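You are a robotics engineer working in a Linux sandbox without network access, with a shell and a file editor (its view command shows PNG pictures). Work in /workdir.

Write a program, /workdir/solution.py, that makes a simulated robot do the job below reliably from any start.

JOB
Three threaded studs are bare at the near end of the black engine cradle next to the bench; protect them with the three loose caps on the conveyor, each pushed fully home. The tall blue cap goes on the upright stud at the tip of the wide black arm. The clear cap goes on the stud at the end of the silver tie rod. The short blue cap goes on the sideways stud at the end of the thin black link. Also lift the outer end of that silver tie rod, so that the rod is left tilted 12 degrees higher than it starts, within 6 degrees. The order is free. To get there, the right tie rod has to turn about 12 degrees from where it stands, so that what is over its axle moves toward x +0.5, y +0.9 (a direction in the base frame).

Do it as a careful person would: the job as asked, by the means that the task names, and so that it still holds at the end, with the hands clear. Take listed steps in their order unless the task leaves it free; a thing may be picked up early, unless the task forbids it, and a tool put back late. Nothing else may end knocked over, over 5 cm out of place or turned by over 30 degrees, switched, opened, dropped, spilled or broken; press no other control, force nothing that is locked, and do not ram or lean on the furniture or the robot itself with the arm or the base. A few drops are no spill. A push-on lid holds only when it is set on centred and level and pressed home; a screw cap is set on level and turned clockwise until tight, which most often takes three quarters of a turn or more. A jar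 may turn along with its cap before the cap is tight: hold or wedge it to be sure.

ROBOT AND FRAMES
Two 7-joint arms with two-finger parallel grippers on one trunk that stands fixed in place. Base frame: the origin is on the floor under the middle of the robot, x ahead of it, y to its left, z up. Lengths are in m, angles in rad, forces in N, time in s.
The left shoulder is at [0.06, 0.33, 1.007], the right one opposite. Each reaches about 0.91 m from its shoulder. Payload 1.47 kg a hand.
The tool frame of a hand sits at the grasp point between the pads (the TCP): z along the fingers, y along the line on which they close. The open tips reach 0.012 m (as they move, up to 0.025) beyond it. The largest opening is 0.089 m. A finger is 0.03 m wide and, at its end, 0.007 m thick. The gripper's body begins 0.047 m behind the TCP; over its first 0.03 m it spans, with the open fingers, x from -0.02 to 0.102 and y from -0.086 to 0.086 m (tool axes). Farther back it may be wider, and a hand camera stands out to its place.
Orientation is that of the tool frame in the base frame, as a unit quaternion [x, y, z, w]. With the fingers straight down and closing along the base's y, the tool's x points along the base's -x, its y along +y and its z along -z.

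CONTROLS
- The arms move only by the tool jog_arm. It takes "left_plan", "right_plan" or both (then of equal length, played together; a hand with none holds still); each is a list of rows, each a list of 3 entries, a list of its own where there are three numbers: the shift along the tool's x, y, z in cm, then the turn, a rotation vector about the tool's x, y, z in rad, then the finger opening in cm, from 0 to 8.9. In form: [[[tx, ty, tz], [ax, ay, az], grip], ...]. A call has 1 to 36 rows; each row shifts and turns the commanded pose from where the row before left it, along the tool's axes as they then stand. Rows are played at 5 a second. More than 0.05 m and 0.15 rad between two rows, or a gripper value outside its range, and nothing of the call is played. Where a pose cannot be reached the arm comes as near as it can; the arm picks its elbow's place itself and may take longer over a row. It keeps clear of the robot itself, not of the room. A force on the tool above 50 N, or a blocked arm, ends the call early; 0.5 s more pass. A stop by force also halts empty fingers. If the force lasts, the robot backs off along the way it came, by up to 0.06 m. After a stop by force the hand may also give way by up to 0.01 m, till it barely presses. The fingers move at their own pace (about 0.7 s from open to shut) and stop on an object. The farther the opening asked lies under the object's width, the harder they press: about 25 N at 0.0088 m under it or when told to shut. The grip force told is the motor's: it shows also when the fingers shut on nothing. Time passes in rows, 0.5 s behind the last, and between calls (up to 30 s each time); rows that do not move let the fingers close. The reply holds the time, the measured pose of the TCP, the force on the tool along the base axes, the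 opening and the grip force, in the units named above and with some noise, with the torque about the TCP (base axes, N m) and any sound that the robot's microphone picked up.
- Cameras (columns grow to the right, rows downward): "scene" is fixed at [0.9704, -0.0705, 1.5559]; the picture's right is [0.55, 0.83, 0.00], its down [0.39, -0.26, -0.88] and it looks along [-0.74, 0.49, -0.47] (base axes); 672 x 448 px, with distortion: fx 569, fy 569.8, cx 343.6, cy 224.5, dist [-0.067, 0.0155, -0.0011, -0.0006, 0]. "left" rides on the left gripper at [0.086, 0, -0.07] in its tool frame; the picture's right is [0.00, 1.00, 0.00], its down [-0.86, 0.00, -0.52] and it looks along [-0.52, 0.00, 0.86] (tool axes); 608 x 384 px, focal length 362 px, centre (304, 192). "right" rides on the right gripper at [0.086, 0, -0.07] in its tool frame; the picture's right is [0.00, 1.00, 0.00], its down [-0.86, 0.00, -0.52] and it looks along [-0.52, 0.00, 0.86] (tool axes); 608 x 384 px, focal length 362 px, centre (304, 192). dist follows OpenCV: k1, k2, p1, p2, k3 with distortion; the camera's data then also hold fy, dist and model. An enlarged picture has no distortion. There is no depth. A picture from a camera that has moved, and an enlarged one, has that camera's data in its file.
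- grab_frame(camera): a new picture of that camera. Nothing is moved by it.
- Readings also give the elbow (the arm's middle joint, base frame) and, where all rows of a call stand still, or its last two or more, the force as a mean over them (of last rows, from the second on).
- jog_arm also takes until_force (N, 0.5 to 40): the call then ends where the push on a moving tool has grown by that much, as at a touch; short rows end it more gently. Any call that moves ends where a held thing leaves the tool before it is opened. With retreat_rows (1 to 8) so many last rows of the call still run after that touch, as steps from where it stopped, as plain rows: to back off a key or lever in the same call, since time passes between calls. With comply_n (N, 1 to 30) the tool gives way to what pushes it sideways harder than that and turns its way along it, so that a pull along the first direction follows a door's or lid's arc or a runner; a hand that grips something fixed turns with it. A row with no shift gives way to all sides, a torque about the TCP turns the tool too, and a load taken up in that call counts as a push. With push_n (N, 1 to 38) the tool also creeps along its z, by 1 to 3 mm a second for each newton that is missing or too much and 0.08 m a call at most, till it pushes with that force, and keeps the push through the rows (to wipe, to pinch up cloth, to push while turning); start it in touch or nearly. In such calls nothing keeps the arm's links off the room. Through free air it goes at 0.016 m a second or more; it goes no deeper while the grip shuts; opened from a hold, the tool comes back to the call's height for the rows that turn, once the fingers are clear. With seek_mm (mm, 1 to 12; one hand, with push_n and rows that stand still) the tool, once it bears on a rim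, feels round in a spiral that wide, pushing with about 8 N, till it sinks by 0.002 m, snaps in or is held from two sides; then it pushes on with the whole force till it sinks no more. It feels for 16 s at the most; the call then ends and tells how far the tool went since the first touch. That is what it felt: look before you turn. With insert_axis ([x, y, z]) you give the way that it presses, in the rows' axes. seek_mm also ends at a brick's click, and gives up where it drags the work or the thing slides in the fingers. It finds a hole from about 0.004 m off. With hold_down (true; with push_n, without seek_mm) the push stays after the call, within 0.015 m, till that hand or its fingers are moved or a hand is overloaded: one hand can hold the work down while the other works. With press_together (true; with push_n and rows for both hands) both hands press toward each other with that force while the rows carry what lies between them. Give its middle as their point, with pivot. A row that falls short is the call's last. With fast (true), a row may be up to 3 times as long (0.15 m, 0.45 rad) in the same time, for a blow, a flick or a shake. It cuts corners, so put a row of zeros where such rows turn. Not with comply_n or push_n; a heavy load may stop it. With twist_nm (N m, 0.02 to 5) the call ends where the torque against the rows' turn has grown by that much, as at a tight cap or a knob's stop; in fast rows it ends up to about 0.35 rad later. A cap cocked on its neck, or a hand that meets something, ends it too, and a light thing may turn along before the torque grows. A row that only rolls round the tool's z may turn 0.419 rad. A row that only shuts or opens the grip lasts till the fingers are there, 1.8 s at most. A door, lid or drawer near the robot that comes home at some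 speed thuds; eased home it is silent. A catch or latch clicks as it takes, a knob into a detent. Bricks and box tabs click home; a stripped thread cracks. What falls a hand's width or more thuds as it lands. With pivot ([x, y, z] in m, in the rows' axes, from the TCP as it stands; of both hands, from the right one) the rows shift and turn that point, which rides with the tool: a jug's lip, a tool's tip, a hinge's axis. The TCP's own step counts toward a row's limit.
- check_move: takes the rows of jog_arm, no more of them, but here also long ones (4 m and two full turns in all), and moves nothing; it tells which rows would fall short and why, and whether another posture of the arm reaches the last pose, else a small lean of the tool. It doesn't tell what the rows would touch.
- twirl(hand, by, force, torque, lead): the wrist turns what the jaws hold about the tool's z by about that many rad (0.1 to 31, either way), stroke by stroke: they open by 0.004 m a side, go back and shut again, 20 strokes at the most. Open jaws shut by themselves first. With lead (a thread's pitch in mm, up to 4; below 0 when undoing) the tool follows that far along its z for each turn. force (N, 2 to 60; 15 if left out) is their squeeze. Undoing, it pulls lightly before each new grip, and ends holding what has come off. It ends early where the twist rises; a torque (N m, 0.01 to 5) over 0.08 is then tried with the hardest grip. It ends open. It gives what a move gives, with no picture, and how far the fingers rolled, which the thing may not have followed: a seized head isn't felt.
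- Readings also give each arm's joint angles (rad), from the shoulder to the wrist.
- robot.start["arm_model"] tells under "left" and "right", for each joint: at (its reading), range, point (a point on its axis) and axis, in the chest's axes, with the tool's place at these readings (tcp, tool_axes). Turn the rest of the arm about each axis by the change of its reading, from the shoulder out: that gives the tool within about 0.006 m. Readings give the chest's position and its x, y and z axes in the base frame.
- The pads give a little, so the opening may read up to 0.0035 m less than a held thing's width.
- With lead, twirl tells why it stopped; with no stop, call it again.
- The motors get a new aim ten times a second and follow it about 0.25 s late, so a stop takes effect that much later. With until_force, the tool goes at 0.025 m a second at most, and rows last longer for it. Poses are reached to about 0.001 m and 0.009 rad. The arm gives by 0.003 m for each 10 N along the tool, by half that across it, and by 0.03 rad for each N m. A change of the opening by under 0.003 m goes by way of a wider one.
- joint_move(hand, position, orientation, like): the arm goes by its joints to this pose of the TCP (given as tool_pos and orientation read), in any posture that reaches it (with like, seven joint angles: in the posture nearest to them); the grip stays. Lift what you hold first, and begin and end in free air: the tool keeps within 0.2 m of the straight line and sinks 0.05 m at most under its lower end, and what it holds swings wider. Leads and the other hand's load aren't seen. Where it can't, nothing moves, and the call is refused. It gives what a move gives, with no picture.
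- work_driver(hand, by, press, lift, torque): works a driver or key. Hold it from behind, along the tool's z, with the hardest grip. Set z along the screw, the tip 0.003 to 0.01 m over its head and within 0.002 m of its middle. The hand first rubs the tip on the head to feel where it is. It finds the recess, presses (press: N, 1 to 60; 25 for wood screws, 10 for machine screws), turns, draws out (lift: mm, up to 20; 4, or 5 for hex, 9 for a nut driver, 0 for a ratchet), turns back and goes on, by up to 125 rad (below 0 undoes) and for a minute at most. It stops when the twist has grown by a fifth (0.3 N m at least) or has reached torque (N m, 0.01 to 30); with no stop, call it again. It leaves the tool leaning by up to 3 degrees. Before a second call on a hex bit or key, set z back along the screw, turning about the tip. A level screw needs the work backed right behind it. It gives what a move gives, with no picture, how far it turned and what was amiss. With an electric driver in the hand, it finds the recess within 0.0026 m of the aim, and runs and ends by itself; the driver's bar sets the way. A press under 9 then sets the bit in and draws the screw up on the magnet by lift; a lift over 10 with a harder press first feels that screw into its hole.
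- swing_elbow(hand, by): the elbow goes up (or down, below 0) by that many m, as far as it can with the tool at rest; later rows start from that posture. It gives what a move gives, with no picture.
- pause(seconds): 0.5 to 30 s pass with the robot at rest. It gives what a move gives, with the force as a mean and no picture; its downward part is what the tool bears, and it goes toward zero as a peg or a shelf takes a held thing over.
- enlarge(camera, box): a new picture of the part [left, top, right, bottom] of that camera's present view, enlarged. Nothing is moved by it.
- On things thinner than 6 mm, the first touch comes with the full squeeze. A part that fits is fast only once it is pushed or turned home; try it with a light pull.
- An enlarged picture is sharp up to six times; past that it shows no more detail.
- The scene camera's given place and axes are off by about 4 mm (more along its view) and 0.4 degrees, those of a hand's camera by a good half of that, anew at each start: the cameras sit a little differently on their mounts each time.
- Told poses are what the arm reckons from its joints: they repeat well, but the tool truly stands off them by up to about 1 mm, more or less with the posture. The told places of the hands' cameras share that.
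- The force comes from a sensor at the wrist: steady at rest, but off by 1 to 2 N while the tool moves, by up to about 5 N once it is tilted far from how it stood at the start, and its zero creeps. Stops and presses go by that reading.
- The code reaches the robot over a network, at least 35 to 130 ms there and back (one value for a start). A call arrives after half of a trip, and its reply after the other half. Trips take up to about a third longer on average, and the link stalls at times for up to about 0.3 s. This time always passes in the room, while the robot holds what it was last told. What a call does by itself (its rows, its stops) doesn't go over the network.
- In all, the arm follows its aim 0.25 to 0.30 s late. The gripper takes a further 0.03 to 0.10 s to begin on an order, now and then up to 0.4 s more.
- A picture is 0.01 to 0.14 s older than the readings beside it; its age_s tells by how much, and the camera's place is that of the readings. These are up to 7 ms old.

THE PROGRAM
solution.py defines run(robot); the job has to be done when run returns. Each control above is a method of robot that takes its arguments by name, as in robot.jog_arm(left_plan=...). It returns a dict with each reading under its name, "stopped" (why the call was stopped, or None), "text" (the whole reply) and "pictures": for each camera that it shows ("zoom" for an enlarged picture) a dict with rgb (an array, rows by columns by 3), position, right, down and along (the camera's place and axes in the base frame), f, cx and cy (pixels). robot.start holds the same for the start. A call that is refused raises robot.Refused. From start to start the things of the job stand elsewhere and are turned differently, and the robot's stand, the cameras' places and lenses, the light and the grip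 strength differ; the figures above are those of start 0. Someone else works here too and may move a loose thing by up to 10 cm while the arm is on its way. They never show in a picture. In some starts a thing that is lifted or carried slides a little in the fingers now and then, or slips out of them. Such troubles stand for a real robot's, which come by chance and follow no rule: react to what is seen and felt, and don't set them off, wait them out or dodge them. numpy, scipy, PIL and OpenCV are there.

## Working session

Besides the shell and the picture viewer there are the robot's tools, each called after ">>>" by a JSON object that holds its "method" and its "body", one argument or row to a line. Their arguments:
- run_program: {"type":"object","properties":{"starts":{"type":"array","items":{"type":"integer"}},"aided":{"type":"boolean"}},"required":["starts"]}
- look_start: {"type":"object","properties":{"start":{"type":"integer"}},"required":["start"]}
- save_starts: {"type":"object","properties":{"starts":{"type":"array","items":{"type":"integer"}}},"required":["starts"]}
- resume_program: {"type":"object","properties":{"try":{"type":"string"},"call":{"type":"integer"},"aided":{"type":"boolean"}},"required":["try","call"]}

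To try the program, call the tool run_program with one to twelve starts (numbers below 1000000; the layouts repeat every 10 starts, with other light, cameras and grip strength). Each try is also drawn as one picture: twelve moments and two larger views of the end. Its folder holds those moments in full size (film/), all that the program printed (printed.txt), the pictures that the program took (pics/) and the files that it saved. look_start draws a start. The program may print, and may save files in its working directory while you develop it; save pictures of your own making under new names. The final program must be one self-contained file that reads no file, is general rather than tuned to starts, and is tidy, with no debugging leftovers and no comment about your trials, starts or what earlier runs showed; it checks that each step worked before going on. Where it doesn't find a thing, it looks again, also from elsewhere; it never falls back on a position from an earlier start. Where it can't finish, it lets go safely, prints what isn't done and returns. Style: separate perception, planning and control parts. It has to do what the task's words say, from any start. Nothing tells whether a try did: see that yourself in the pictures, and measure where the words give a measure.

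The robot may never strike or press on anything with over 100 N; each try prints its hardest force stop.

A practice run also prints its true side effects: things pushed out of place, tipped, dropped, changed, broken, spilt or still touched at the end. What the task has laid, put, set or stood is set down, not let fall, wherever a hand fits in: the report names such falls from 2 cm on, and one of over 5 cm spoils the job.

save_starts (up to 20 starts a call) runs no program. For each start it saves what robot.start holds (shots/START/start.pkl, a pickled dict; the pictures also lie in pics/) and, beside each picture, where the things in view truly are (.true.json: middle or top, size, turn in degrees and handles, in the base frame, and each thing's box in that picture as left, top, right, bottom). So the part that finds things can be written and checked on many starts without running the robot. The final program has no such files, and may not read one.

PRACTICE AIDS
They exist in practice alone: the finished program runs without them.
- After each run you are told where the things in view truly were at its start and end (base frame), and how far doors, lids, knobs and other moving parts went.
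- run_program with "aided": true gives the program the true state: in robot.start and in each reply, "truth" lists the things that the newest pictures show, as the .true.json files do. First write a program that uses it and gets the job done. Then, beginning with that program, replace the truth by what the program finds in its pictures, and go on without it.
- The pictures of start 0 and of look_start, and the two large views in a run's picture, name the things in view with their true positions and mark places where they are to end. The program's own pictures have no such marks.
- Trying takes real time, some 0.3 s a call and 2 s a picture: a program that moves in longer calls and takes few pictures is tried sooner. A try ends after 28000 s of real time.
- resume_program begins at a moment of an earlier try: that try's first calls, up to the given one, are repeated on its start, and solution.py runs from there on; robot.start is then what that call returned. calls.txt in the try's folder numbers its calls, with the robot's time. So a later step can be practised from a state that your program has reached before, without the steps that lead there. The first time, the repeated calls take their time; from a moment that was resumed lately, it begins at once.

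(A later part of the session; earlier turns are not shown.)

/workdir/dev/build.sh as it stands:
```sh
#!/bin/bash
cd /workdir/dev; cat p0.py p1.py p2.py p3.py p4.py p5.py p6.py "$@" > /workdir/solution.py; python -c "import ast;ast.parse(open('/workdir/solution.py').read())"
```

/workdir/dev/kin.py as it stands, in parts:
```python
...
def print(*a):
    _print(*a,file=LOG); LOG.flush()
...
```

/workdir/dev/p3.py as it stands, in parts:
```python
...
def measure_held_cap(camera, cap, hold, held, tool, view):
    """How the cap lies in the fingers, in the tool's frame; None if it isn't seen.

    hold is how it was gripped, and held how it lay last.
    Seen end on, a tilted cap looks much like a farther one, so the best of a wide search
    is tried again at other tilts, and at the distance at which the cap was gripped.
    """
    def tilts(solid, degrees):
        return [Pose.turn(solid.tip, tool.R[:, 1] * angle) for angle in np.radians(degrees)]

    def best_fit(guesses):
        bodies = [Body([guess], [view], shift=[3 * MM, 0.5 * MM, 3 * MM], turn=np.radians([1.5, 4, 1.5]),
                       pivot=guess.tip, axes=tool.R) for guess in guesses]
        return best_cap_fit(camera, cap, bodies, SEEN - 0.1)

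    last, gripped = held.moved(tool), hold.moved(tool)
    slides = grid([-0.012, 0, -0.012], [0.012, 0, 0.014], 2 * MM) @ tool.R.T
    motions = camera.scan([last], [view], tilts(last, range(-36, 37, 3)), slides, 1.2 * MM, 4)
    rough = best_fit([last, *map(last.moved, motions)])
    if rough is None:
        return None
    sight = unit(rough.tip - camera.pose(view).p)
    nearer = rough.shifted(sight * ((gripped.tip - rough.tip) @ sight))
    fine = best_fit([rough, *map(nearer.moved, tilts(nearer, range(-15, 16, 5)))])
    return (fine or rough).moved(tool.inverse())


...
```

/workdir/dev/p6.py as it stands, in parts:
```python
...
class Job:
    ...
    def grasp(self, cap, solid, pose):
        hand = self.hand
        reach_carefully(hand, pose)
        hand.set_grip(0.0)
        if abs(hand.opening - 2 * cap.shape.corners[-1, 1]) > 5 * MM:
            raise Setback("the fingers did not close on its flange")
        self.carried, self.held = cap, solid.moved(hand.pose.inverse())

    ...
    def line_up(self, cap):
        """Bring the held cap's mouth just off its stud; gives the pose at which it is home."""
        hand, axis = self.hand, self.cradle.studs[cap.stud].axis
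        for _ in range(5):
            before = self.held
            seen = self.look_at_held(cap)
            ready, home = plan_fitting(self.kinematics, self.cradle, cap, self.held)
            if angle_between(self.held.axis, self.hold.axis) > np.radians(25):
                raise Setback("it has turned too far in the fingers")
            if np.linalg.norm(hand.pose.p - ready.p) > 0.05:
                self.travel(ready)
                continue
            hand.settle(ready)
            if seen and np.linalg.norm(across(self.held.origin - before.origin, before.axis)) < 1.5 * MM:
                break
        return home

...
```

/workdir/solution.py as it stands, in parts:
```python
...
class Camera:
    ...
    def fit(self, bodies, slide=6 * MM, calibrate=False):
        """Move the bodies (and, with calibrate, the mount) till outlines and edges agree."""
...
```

```bash
cd /workdir/dev && python - <<'E'
import re
s=open('p3.py').read()
old='''    hold is how it was gripped, and held how it lay last.
    Seen end on, a tilted cap looks much like a farther one, so the best of a wide search
    is tried again at other tilts, and at the distance at which the cap was gripped.
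'''
new='''    hold is how it was gripped, and held how it lay last. Seen end on, a tilted cap looks
    much like a farther one, so the best of a wide search is tried again at other tilts,
    and at the distance at which the cap was gripped.
'''
assert old in s
open('p3.py','w').write(s.replace(old,new))
E
./build.sh; cd /workdir; awk 'length>120{print FILENAME": "FNR": "length}' solution.py; grep -n ' $' solution.py | head
python - <<'E'
import ast,re,collections
src=open('/workdir/solution.py').read()
t=ast.parse(src)
names=collections.Counter()
for n in ast.walk(t):
    if isinstance(n,ast.Name) and isinstance(n.ctx,ast.Load): names[n.id]+=1
    if isinstance(n,ast.Attribute) and isinstance(n.ctx,ast.Load): names[n.attr]+=1
defs=[]
for n in ast.walk(t):
    if isinstance(n,(ast.FunctionDef,ast.ClassDef)): defs.append(n.name)
    if isinstance(n,ast.Name) and isinstance(n.ctx,ast.Store): defs.append(n.id)
    if isinstance(n,ast.Attribute) and isinstance(n.ctx,ast.Store): defs.append(n.attr)
    if isinstance(n,ast.alias): defs.append((n.asname or n.name).split('.')[0])
    if isinstance(n,ast.arg): defs.append(n.arg)
print(sorted({d for d in defs if not names[d]}))
# per function unused locals/args
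for f in ast.walk(t):
    if isinstance(f,ast.FunctionDef):
        loads={n.id for n in ast.walk(f) if isinstance(n,ast.Name) and isinstance(n.ctx,ast.Load)}
        st={n.id for n in ast.walk(f) if isinstance(n,ast.Name) and isinstance(n.ctx,ast.Store)}|{a.arg for a in f.args.args}
        u=st-loads-{'_','self'}
        if u: print(f.name,u)
# blank lines before top-level things
L=src.split('\n')
for i,l in enumerate(L):
    if l.startswith('# ====') and not L[i-1].startswith('#') and not (L[i-1]=='' and L[i-2]=='' and L[i-3]!=''): print('blank',i+1)
print(src.endswith('\n'), len(L))
E
grep -n -i -E 'open\(|trial|start [0-9]|debug|truth|earlier|TODO' solution.py
```

```text
['_', '__init__', '__matmul__', '__post_init__', 'run']
line_up {'axis'}
True 1521
682:    trials = []
690:                trials.append(([camera.support(studs[name], view) for name, view in sightings], studs, camera.mount))
691:        supports, studs, camera.mount = max(trials, key=lambda trial: sum(trial[0]), default=([0], None, Pose()))
```

```bash
cd /workdir/dev && python - <<'E'
s=open('p6.py').read()
old="        hand, axis = self.hand, self.cradle.studs[cap.stud].axis\n"
assert s.count(old)==1
open('p6.py','w').write(s.replace(old,"        hand = self.hand\n"))
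s=open('p3.py').read()
s=s.replace("    trials = []\n","    fits = []\n").replace("trials.append(","fits.append(").replace("max(trials, key=lambda trial: sum(trial[0])","max(fits, key=lambda fit: sum(fit[0])")
open('p3.py','w').write(s)
E
./build.sh; cd /workdir; grep -n -i trial solution.py; python -c "import solution; print('ok')"; rm -rf __pycache__; cp solution.py dev/sol_026.py
```

```text
ok
```

>>> {"method": "run_program", "body": {
  "starts": [200,201,202,203,204,205,206,207,208,209]
}}

```text
start 200: the program ran to its end; ended at 289 s after 170 calls; force stops 0; side effects: none; picture: runs/026_start200/film.png
truly, at the start (base frame, m): right ball joint stud middle [0.575, 0.533, 1.043], turned to -0.0 degrees (shut -180.0, open 180.0); right tie rod stud middle [0.411, 0.598, 0.954], turned to 0.0 degrees (shut -180.0, open 180.0); right link stud middle [0.278, 0.683, 0.989], turned to 0.0 degrees (shut -180.0, open 180.0); right tie rod middle [0.443, 0.674, 0.98], turned to -0.1 degrees (shut 0.0, open 20.0); right stabiliser link middle [0.398, 0.704, 1.046], turned to -0.0 degrees (shut 0.0, open 70.0); right control arm middle [0.564, 0.725, 1.018], turned to -0.1 degrees (shut 0.0, open 14.0)
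truly, at the end (base frame, m): right tie rod stud middle [0.4, 0.58, 1.002], turned to -0.0 degrees (shut -180.0, open 180.0); right link stud middle [0.278, 0.683, 0.989], turned to 0.0 degrees (shut -180.0, open 180.0); right tie rod middle [0.434, 0.659, 1.01], turned to 12.1 degrees (shut 0.0, open 20.0); tie rod cap middle [0.397, 0.567, 1.022], turned -23.0 degrees; ball joint cap middle [0.575, 0.533, 1.066], turned -90.0 degrees
truly, parts that move: right ball joint stud turns from -180 (shut) to 180 (open) degrees: -0 at the start, -0 to -0 on the way, -0 at the end; right tie rod stud turns from -180 (shut) to 180 (open) degrees: 0 at the start, 0 to 0 on the way, -0 at the end; right link stud turns from -180 (shut) to 180 (open) degrees: 0 at the start, 0 to 0 on the way, 0 at the end; right tie rod turns from 0 (shut) to 20 (open) degrees: -0.1 at the start, -0.2 to 12.8 on the way, 12.1 at the end; right stabiliser link turns from 0 (shut) to 70 (open) degrees: -0 at the start, -0 to -0 on the way, -0 at the end; right control arm turns from 0 (shut) to 14 (open) degrees: -0.1 at the start, -0.1 to -0.1 on the way, -0.1 at the end
done: three caps are home, and the tie rod is 12.4 degrees higher

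start 201: the program ran to its end; ended at 289 s after 183 calls; force stops 0; side effects: none; picture: runs/026_start201/film.png
truly, at the start (base frame, m): right ball joint stud middle [0.575, 0.533, 1.043], turned to -0.0 degrees (shut -180.0, open 180.0); right tie rod stud middle [0.411, 0.598, 0.954], turned to 0.0 degrees (shut -180.0, open 180.0); right link stud middle [0.278, 0.683, 0.989], turned to 0.0 degrees (shut -180.0, open 180.0); right tie rod middle [0.443, 0.674, 0.98], turned to -0.1 degrees (shut 0.0, open 20.0); sheet clip lever middle [-0.003, 0.674, 1.341], turned to -0.0 degrees (shut 0.0, open 20.0)
truly, at the end (base frame, m): right tie rod stud middle [0.401, 0.58, 1.002], turned to -0.0 degrees (shut -180.0, open 180.0); right link stud middle [0.278, 0.683, 0.989], turned to 0.0 degrees (shut -180.0, open 180.0); right tie rod middle [0.435, 0.658, 1.01], turned to 12.0 degrees (shut 0.0, open 20.0); tie rod cap middle [0.398, 0.567, 1.021], turned -28.0 degrees; ball joint cap middle [0.575, 0.533, 1.066], turned -90.0 degrees
truly, parts that move: right ball joint stud turns from -180 (shut) to 180 (open) degrees: -0 at the start, -0 to -0 on the way, -0 at the end; right tie rod stud turns from -180 (shut) to 180 (open) degrees: 0 at the start, 0 to 0 on the way, -0 at the end; right link stud turns from -180 (shut) to 180 (open) degrees: 0 at the start, 0 to 0 on the way, 0 at the end; right tie rod turns from 0 (shut) to 20 (open) degrees: -0.1 at the start, -0.2 to 12.8 on the way, 12 at the end; sheet clip lever turns from 0 (shut) to 20 (open) degrees: -0 at the start, -0 to -0 on the way, -0 at the end; right stabiliser link turns from 0 (shut) to 70 (open) degrees: -0 at the start, -0 to -0 on the way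, -0 at the end; right control arm turns from 0 (shut) to 14 (open) degrees: -0.1 at the start, -0.1 to -0.1 on the way, -0.1 at the end
done: three caps are home, and the tie rod is 12.2 degrees higher

start 202: the program ran to its end; ended at 302 s after 178 calls; force stops 0; side effects: none; picture: runs/026_start202/film.png
truly, at the start (base frame, m): right ball joint stud middle [0.575, 0.533, 1.043], turned to -0.0 degrees (shut -180.0, open 180.0); right tie rod stud middle [0.411, 0.598, 0.954], turned to 0.0 degrees (shut -180.0, open 180.0); right link stud middle [0.278, 0.683, 0.989], turned to 0.0 degrees (shut -180.0, open 180.0); right tie rod middle [0.443, 0.674, 0.98], turned to -0.1 degrees (shut 0.0, open 20.0); right stabiliser link middle [0.398, 0.704, 1.046], turned to -0.0 degrees (shut 0.0, open 70.0); right control arm middle [0.564, 0.725, 1.018], turned to -0.1 degrees (shut 0.0, open 14.0); sheet clip lever middle [-0.003, 0.674, 1.341], turned to -0.0 degrees (shut 0.0, open 20.0)
truly, at the end (base frame, m): right tie rod stud middle [0.401, 0.58, 1.002], turned to -0.0 degrees (shut -180.0, open 180.0); right link stud middle [0.278, 0.683, 0.989], turned to 0.0 degrees (shut -180.0, open 180.0); right tie rod middle [0.435, 0.659, 1.01], turned to 12.0 degrees (shut 0.0, open 20.0); tie rod cap middle [0.398, 0.567, 1.022], turned -22.0 degrees; ball joint cap middle [0.575, 0.533, 1.066], turned -118.0 degrees
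truly, parts that move: right ball joint stud turns from -180 (shut) to 180 (open) degrees: -0 at the start, -0 to -0 on the way, 0 at the end; right tie rod stud turns from -180 (shut) to 180 (open) degrees: 0 at the start, 0 to 0 on the way, -0 at the end; right link stud turns from -180 (shut) to 180 (open) degrees: 0 at the start, 0 to 0 on the way, 0 at the end; right tie rod turns from 0 (shut) to 20 (open) degrees: -0.1 at the start, -0.2 to 13 on the way, 12 at the end; right stabiliser link turns from 0 (shut) to 70 (open) degrees: -0 at the start, -0 to -0 on the way, 0 at the end; right control arm turns from 0 (shut) to 14 (open) degrees: -0.1 at the start, -0.1 to -0.1 on the way, -0.1 at the end; sheet clip lever turns from 0 (shut) to 20 (open) degrees: -0 at the start, -0 to -0 on the way, -0 at the end
done: three caps are home, and the tie rod is 12.3 degrees higher

start 203: the program ran to its end; ended at 301 s after 182 calls; force stops 0; side effects: none; picture: runs/026_start203/film.png
truly, at the start (base frame, m): right ball joint stud middle [0.575, 0.533, 1.043], turned to -0.0 degrees (shut -180.0, open 180.0); right tie rod stud middle [0.411, 0.598, 0.954], turned to 0.0 degrees (shut -180.0, open 180.0); right link stud middle [0.278, 0.683, 0.989], turned to 0.0 degrees (shut -180.0, open 180.0); right tie rod middle [0.443, 0.674, 0.98], turned to -0.1 degrees (shut 0.0, open 20.0); sheet clip lever middle [-0.003, 0.674, 1.341], turned to -0.0 degrees (shut 0.0, open 20.0); right stabiliser link middle [0.398, 0.704, 1.046], turned to -0.0 degrees (shut 0.0, open 70.0)
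truly, at the end (base frame, m): right tie rod stud middle [0.4, 0.58, 1.002], turned to -0.0 degrees (shut -180.0, open 180.0); right link stud middle [0.278, 0.683, 0.989], turned to -0.0 degrees (shut -180.0, open 180.0); right tie rod middle [0.434, 0.659, 1.01], turned to 12.0 degrees (shut 0.0, open 20.0); tie rod cap middle [0.397, 0.567, 1.022], turned -22.0 degrees; ball joint cap middle [0.575, 0.533, 1.066], turned -90.0 degrees
truly, parts that move: right ball joint stud turns from -180 (shut) to 180 (open) degrees: -0 at the start, -0 to -0 on the way, 0 at the end; right tie rod stud turns from -180 (shut) to 180 (open) degrees: 0 at the start, 0 to 0 on the way, -0 at the end; right link stud turns from -180 (shut) to 180 (open) degrees: 0 at the start, 0 to 0 on the way, -0 at the end; right tie rod turns from 0 (shut) to 20 (open) degrees: -0.1 at the start, -0.2 to 13 on the way, 12 at the end; sheet clip lever turns from 0 (shut) to 20 (open) degrees: -0 at the start, -0 to -0 on the way, -0 at the end; right stabiliser link turns from 0 (shut) to 70 (open) degrees: -0 at the start, -0 to -0 on the way, 0 at the end; right control arm turns from 0 (shut) to 14 (open) degrees: -0.1 at the start, -0.1 to -0.1 on the way, -0.1 at the end
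done: three caps are home, and the tie rod is 12.3 degrees higher

start 204: the program ran to its end; ended at 296 s after 174 calls; force stops 0; side effects: none; picture: runs/026_start204/film.png
truly, at the start (base frame, m): right ball joint stud middle [0.575, 0.533, 1.043], turned to -0.0 degrees (shut -180.0, open 180.0); right tie rod stud middle [0.411, 0.598, 0.954], turned to 0.0 degrees (shut -180.0, open 180.0); right link stud middle [0.278, 0.683, 0.989], turned to 0.0 degrees (shut -180.0, open 180.0); right tie rod middle [0.443, 0.674, 0.98], turned to -0.1 degrees (shut 0.0, open 20.0); sheet clip lever middle [-0.003, 0.674, 1.341], turned to -0.0 degrees (shut 0.0, open 20.0); right stabiliser link middle [0.398, 0.704, 1.046], turned to -0.0 degrees (shut 0.0, open 70.0); right control arm middle [0.564, 0.725, 1.018], turned to -0.1 degrees (shut 0.0, open 14.0)
truly, at the end (base frame, m): right tie rod stud middle [0.401, 0.581, 1.001], turned to 0.0 degrees (shut -180.0, open 180.0); right link stud middle [0.278, 0.683, 0.989], turned to 0.0 degrees (shut -180.0, open 180.0); right tie rod middle [0.435, 0.659, 1.009], turned to 11.7 degrees (shut 0.0, open 20.0); tie rod cap middle [0.397, 0.567, 1.021], turned -13.0 degrees; ball joint cap middle [0.575, 0.533, 1.066], turned -90.0 degrees
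truly, parts that move: right ball joint stud turns from -180 (shut) to 180 (open) degrees: -0 at the start, -0 to -0 on the way, -0 at the end; right tie rod stud turns from -180 (shut) to 180 (open) degrees: 0 at the start, 0 to 0 on the way, 0 at the end; right link stud turns from -180 (shut) to 180 (open) degrees: 0 at the start, 0 to 0 on the way, 0 at the end; right tie rod turns from 0 (shut) to 20 (open) degrees: -0.1 at the start, -0.2 to 12.6 on the way, 11.7 at the end; sheet clip lever turns from 0 (shut) to 20 (open) degrees: -0 at the start, -0 to -0 on the way, -0 at the end; right stabiliser link turns from 0 (shut) to 70 (open) degrees: -0 at the start, -0 to -0 on the way, -0 at the end; right control arm turns from 0 (shut) to 14 (open) degrees: -0.1 at the start, -0.1 to -0.1 on the way, -0.1 at the end
done: three caps are home, and the tie rod is 12.1 degrees higher

start 205: the program ran to its end; ended at 297 s after 173 calls; force stops 0; side effects: none; picture: runs/026_start205/film.png
truly, at the start (base frame, m): right ball joint stud middle [0.575, 0.533, 1.043], turned to -0.0 degrees (shut -180.0, open 180.0); right tie rod stud middle [0.411, 0.598, 0.954], turned to 0.0 degrees (shut -180.0, open 180.0); right link stud middle [0.278, 0.683, 0.989], turned to 0.0 degrees (shut -180.0, open 180.0); right tie rod middle [0.443, 0.674, 0.98], turned to -0.1 degrees (shut 0.0, open 20.0); right stabiliser link middle [0.398, 0.704, 1.046], turned to -0.0 degrees (shut 0.0, open 70.0)
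truly, at the end (base frame, m): right tie rod stud middle [0.4, 0.58, 1.004], turned to 0.0 degrees (shut -180.0, open 180.0); right link stud middle [0.278, 0.683, 0.989], turned to -0.0 degrees (shut -180.0, open 180.0); right tie rod middle [0.434, 0.658, 1.011], turned to 12.4 degrees (shut 0.0, open 20.0); tie rod cap middle [0.397, 0.567, 1.024], turned -10.0 degrees; ball joint cap middle [0.575, 0.533, 1.066], turned -96.0 degrees
truly, parts that move: right ball joint stud turns from -180 (shut) to 180 (open) degrees: -0 at the start, -0 to -0 on the way, -0 at the end; right tie rod stud turns from -180 (shut) to 180 (open) degrees: 0 at the start, 0 to 0 on the way, 0 at the end; right link stud turns from -180 (shut) to 180 (open) degrees: 0 at the start, 0 to 0 on the way, -0 at the end; right tie rod turns from 0 (shut) to 20 (open) degrees: -0.1 at the start, -0.2 to 12.9 on the way, 12.4 at the end; right stabiliser link turns from 0 (shut) to 70 (open) degrees: -0 at the start, -0 to -0 on the way, -0 at the end; right control arm turns from 0 (shut) to 14 (open) degrees: -0.1 at the start, -0.1 to -0.1 on the way, -0.1 at the end
done: three caps are home, and the tie rod is 12.8 degrees higher

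start 206: the program ran to its end; ended at 303 s after 181 calls; force stops 0; side effects: none; picture: runs/026_start206/film.png
truly, at the start (base frame, m): right ball joint stud middle [0.575, 0.483, 1.043], turned to -0.0 degrees (shut -180.0, open 180.0); right tie rod stud middle [0.411, 0.548, 0.954], turned to 0.0 degrees (shut -180.0, open 180.0); right link stud middle [0.278, 0.633, 0.989], turned to 0.0 degrees (shut -180.0, open 180.0); right tie rod middle [0.443, 0.624, 0.98], turned to -0.1 degrees (shut 0.0, open 20.0)
truly, at the end (base frame, m): right tie rod stud middle [0.401, 0.53, 1.001], turned to -0.0 degrees (shut -180.0, open 180.0); right link stud middle [0.278, 0.633, 0.989], turned to 0.0 degrees (shut -180.0, open 180.0); right tie rod middle [0.435, 0.608, 1.01], turned to 11.9 degrees (shut 0.0, open 20.0); tie rod cap middle [0.398, 0.517, 1.021], turned -17.0 degrees; ball joint cap middle [0.575, 0.483, 1.066], turned -97.0 degrees
truly, parts that move: right ball joint stud turns from -180 (shut) to 180 (open) degrees: -0 at the start, -0 to -0 on the way, -0 at the end; right tie rod stud turns from -180 (shut) to 180 (open) degrees: 0 at the start, 0 to 0 on the way, -0 at the end; right link stud turns from -180 (shut) to 180 (open) degrees: 0 at the start, 0 to 0 on the way, 0 at the end; right tie rod turns from 0 (shut) to 20 (open) degrees: -0.1 at the start, -0.2 to 12.8 on the way, 11.9 at the end; right stabiliser link turns from 0 (shut) to 70 (open) degrees: -0 at the start, -0 to -0 on the way, -0 at the end; right control arm turns from 0 (shut) to 14 (open) degrees: -0.1 at the start, -0.1 to -0.1 on the way, -0.1 at the end
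done: three caps are home, and the tie rod is 12.1 degrees higher

start 207: the program ran to its end; ended at 286 s after 184 calls; force stops 0; side effects: none; picture: runs/026_start207/film.png
truly, at the start (base frame, m): right ball joint stud middle [0.575, 0.483, 1.043], turned to -0.0 degrees (shut -180.0, open 180.0); right tie rod stud middle [0.411, 0.548, 0.954], turned to 0.0 degrees (shut -180.0, open 180.0); right link stud middle [0.278, 0.633, 0.989], turned to 0.0 degrees (shut -180.0, open 180.0); right tie rod middle [0.443, 0.624, 0.98], turned to -0.1 degrees (shut 0.0, open 20.0)
truly, at the end (base frame, m): right tie rod stud middle [0.401, 0.53, 1.002], turned to -0.0 degrees (shut -180.0, open 180.0); right link stud middle [0.278, 0.633, 0.989], turned to -0.0 degrees (shut -180.0, open 180.0); right tie rod middle [0.434, 0.608, 1.01], turned to 12.1 degrees (shut 0.0, open 20.0); tie rod cap middle [0.397, 0.517, 1.022], turned -22.0 degrees; ball joint cap middle [0.575, 0.483, 1.066], turned -90.0 degrees
truly, parts that move: right ball joint stud turns from -180 (shut) to 180 (open) degrees: -0 at the start, -0 to -0 on the way, -0 at the end; right tie rod stud turns from -180 (shut) to 180 (open) degrees: 0 at the start, 0 to 0 on the way, -0 at the end; right link stud turns from -180 (shut) to 180 (open) degrees: 0 at the start, 0 to 0 on the way, -0 at the end; right tie rod turns from 0 (shut) to 20 (open) degrees: -0.1 at the start, -0.2 to 13.1 on the way, 12.1 at the end; right stabiliser link turns from 0 (shut) to 70 (open) degrees: -0 at the start, -0 to -0 on the way, -0 at the end; right control arm turns from 0 (shut) to 14 (open) degrees: -0.1 at the start, -0.1 to -0.1 on the way, -0.1 at the end
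done: three caps are home, and the tie rod is 12.4 degrees higher

start 208: the program ran to its end; ended at 294 s after 172 calls; force stops 0; side effects: none; picture: runs/026_start208/film.png
truly, at the start (base frame, m): right ball joint stud middle [0.575, 0.533, 1.043], turned to -0.0 degrees (shut -180.0, open 180.0); right tie rod stud middle [0.411, 0.598, 0.954], turned to 0.0 degrees (shut -180.0, open 180.0); right link stud middle [0.278, 0.683, 0.989], turned to 0.0 degrees (shut -180.0, open 180.0); right tie rod middle [0.443, 0.674, 0.98], turned to -0.1 degrees (shut 0.0, open 20.0); right stabiliser link middle [0.398, 0.704, 1.046], turned to -0.0 degrees (shut 0.0, open 70.0)
truly, at the end (base frame, m): right tie rod stud middle [0.401, 0.58, 1.003], turned to -0.0 degrees (shut -180.0, open 180.0); right link stud middle [0.278, 0.683, 0.989], turned to 0.0 degrees (shut -180.0, open 180.0); right tie rod middle [0.434, 0.658, 1.011], turned to 12.2 degrees (shut 0.0, open 20.0); tie rod cap middle [0.397, 0.567, 1.022], turned -39.0 degrees; ball joint cap middle [0.575, 0.533, 1.066], turned -80.0 degrees
truly, parts that move: right ball joint stud turns from -180 (shut) to 180 (open) degrees: -0 at the start, -0 to -0 on the way, 0 at the end; right tie rod stud turns from -180 (shut) to 180 (open) degrees: 0 at the start, 0 to 0 on the way, -0 at the end; right link stud turns from -180 (shut) to 180 (open) degrees: 0 at the start, 0 to 0 on the way, 0 at the end; right tie rod turns from 0 (shut) to 20 (open) degrees: -0.1 at the start, -0.2 to 12.9 on the way, 12.2 at the end; right stabiliser link turns from 0 (shut) to 70 (open) degrees: -0 at the start, -0 to 0.1 on the way, 0.1 at the end; right control arm turns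 from 0 (shut) to 14 (open) degrees: -0.1 at the start, -0.1 to -0.1 on the way, -0.1 at the end
done: three caps are home, and the tie rod is 12.5 degrees higher

start 209: the program ran to its end; ended at 298 s after 176 calls; force stops 0; side effects: none; picture: runs/026_start209/film.png
truly, at the start (base frame, m): right ball joint stud middle [0.575, 0.533, 1.043], turned to -0.0 degrees (shut -180.0, open 180.0); right tie rod stud middle [0.411, 0.598, 0.954], turned to 0.0 degrees (shut -180.0, open 180.0); right link stud middle [0.278, 0.683, 0.989], turned to 0.0 degrees (shut -180.0, open 180.0); right tie rod middle [0.443, 0.674, 0.98], turned to -0.1 degrees (shut 0.0, open 20.0); right stabiliser link middle [0.398, 0.704, 1.046], turned to -0.0 degrees (shut 0.0, open 70.0); right control arm middle [0.564, 0.725, 1.018], turned to -0.1 degrees (shut 0.0, open 14.0)
truly, at the end (base frame, m): right tie rod stud middle [0.401, 0.58, 1.003], turned to -0.0 degrees (shut -180.0, open 180.0); right link stud middle [0.278, 0.683, 0.989], turned to -0.0 degrees (shut -180.0, open 180.0); right tie rod middle [0.434, 0.658, 1.011], turned to 12.2 degrees (shut 0.0, open 20.0); tie rod cap middle [0.397, 0.567, 1.023], turned -6.0 degrees; ball joint cap middle [0.575, 0.533, 1.066], turned -79.0 degrees
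truly, parts that move: right ball joint stud turns from -180 (shut) to 180 (open) degrees: -0 at the start, -0 to -0 on the way, 0 at the end; right tie rod stud turns from -180 (shut) to 180 (open) degrees: 0 at the start, 0 to 0 on the way, -0 at the end; right link stud turns from -180 (shut) to 180 (open) degrees: 0 at the start, 0 to 0 on the way, -0 at the end; right tie rod turns from 0 (shut) to 20 (open) degrees: -0.1 at the start, -0.2 to 13 on the way, 12.2 at the end; right stabiliser link turns from 0 (shut) to 70 (open) degrees: -0 at the start, -0 to -0 on the way, -0 at the end; right control arm turns from 0 (shut) to 14 (open) degrees: -0.1 at the start, -0.1 to -0.1 on the way, -0.1 at the end
done: three caps are home, and the tie rod is 12.6 degrees higher
```

```bash
cd /workdir; ls runs/026_start200 runs/026_start200/film; ls runs/026_start200/pics | tail -8; for s in 200 201 202 203 204 205 206 207 208 209; do echo "$s: $(cat runs/026_start$s/printed.txt | tr '\n' '|')"; done; tail -25 runs/026_start200/calls.txt | cut -c1-200; cat dev/mont.py
```

```text
runs/026_start200:
calls.txt
film
film.png
pics
printed.txt
solution.py

runs/026_start200/film:
00_0s.png
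01_33s.png
02_55s.png
03_68s.png
04_91s.png
05_113s.png
06_136s.png
07_160s.png
08_190s.png
09_213s.png
10_255s.png
11_289s.png
184_zoom.json
184_zoom.png
189_zoom.json
189_zoom.png
193_zoom.json
193_zoom.png
197_zoom.json
197_zoom.png
200: done: three caps are home, and the tie rod is 12.4 degrees higher|
201: done: three caps are home, and the tie rod is 12.2 degrees higher|
202: done: three caps are home, and the tie rod is 12.3 degrees higher|
203: done: three caps are home, and the tie rod is 12.3 degrees higher|
204: done: three caps are home, and the tie rod is 12.1 degrees higher|
205: done: three caps are home, and the tie rod is 12.8 degrees higher|
206: done: three caps are home, and the tie rod is 12.1 degrees higher|
207: done: three caps are home, and the tie rod is 12.4 degrees higher|
208: done: three caps are home, and the tie rod is 12.5 degrees higher|
209: done: three caps are home, and the tie rod is 12.6 degrees higher|
146 245.9 s joint_move
147 247.5 s jog_arm
148 247.6 s enlarge
149 248.5 s jog_arm
150 254.8 s joint_move
151 256.4 s jog_arm
152 256.5 s enlarge
153 258.8 s jog_arm
154 262.5 s joint_move
155 263.5 s jog_arm
156 263.6 s enlarge
157 264.5 s jog_arm
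158 268.1 s joint_move
159 268.9 s jog_arm
160 269.0 s enlarge
161 271.5 s jog_arm
162 274.8 s joint_move
163 275.8 s jog_arm
164 275.9 s enlarge
165 277.0 s jog_arm
166 281.9 s joint_move
167 283.0 s jog_arm
168 283.1 s enlarge
169 285.1 s jog_arm
170 288.6 s joint_move
import sys,cv2,numpy as np
out=sys.argv[1]; cols=int(sys.argv[2]); sc=float(sys.argv[3]); fs=sys.argv[4:]
ims=[cv2.imread(f) for f in fs]
w=int(608*sc);h=int(384*sc)
T=[]
for f,i in zip(fs,ims):
    s=min(w/i.shape[1],h/i.shape[0]); r=cv2.resize(i,None,fx=s,fy=s,interpolation=cv2.INTER_AREA)
    t=np.zeros((h,w,3),np.uint8); r=r[:h,:w]; t[:r.shape[0],:r.shape[1]]=r
    pp=f.split('/'); lab=(pp[-3]+' ' if len(pp)>2 else '')+pp[-1][:-4]
    cv2.putText(t,lab,(3,12),0,0.4,(0,255,255),1); T.append(t)
while len(T)%cols: T.append(np.zeros((h,w,3),np.uint8))
cv2.imwrite(out,np.vstack([np.hstack(T[i:i+cols]) for i in range(0,len(T),cols)]))
```

View /workdir/runs/026_start200/film.png

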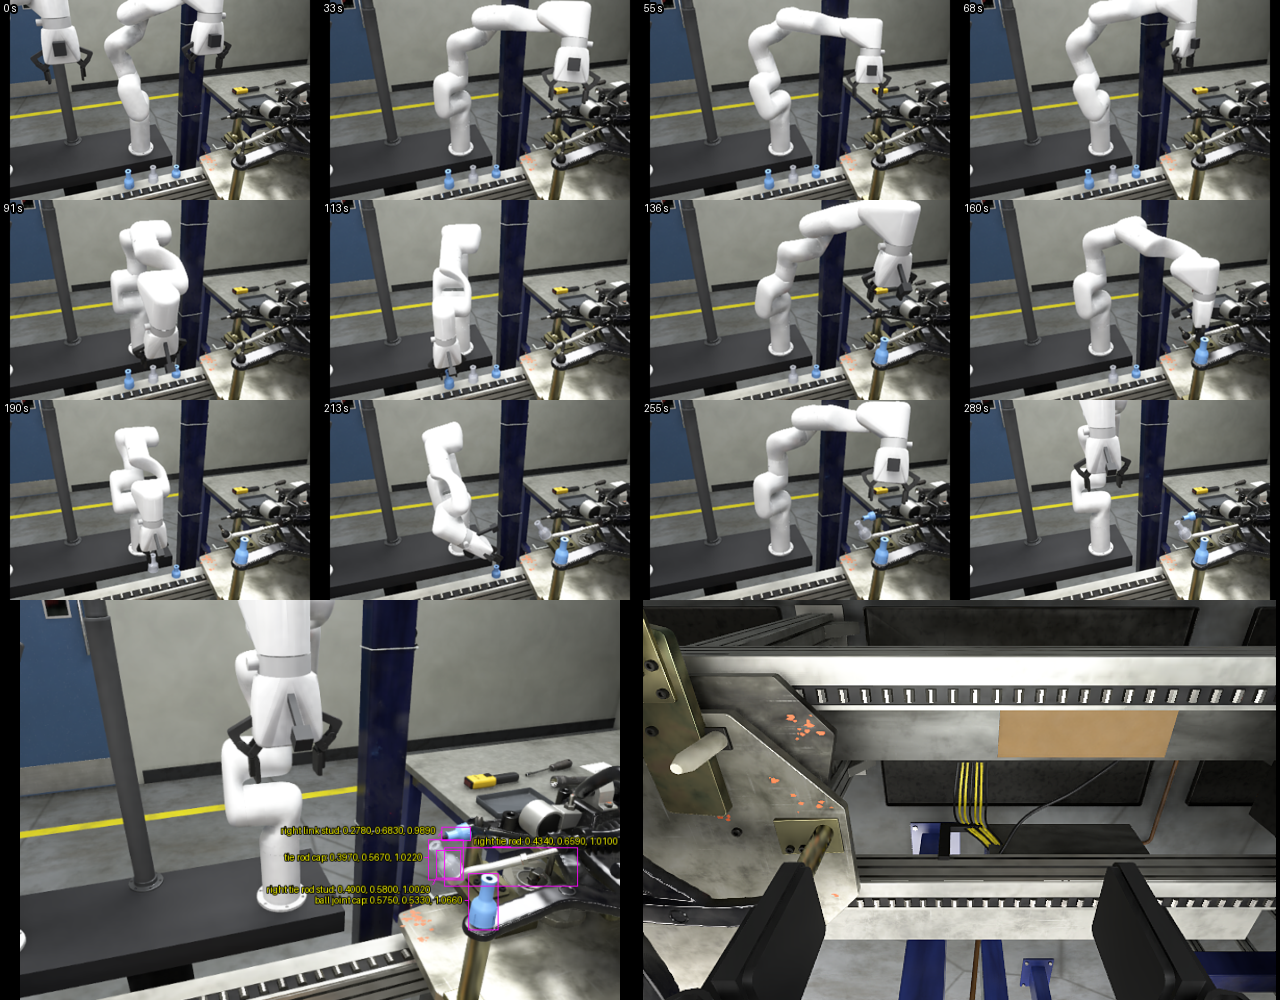

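```bash
cd /workdir; A=""; B=""; for s in 200 201 202 203 204 205 206 207 208 209; do f=$(ls runs/026_start$s/pics/*zoom.png | tail -2); A="$A $(echo $f | cut -d' ' -f1)"; B="$B $(echo $f | cut -d' ' -f2)"; done; python dev/mont.py /tmp/link_a.png 4 0.6 $A; python dev/mont.py /tmp/link_b.png 4 0.6 $B; C=""; for s in 200 201 202 203 204 205 206 207 208 209; do C="$C $(ls runs/026_start$s/pics/*zoom.png | tail -4 | head -1)"; done; python dev/mont.py /tmp/rod_a.png 4 0.6 $C
```

```text
(no output)
```

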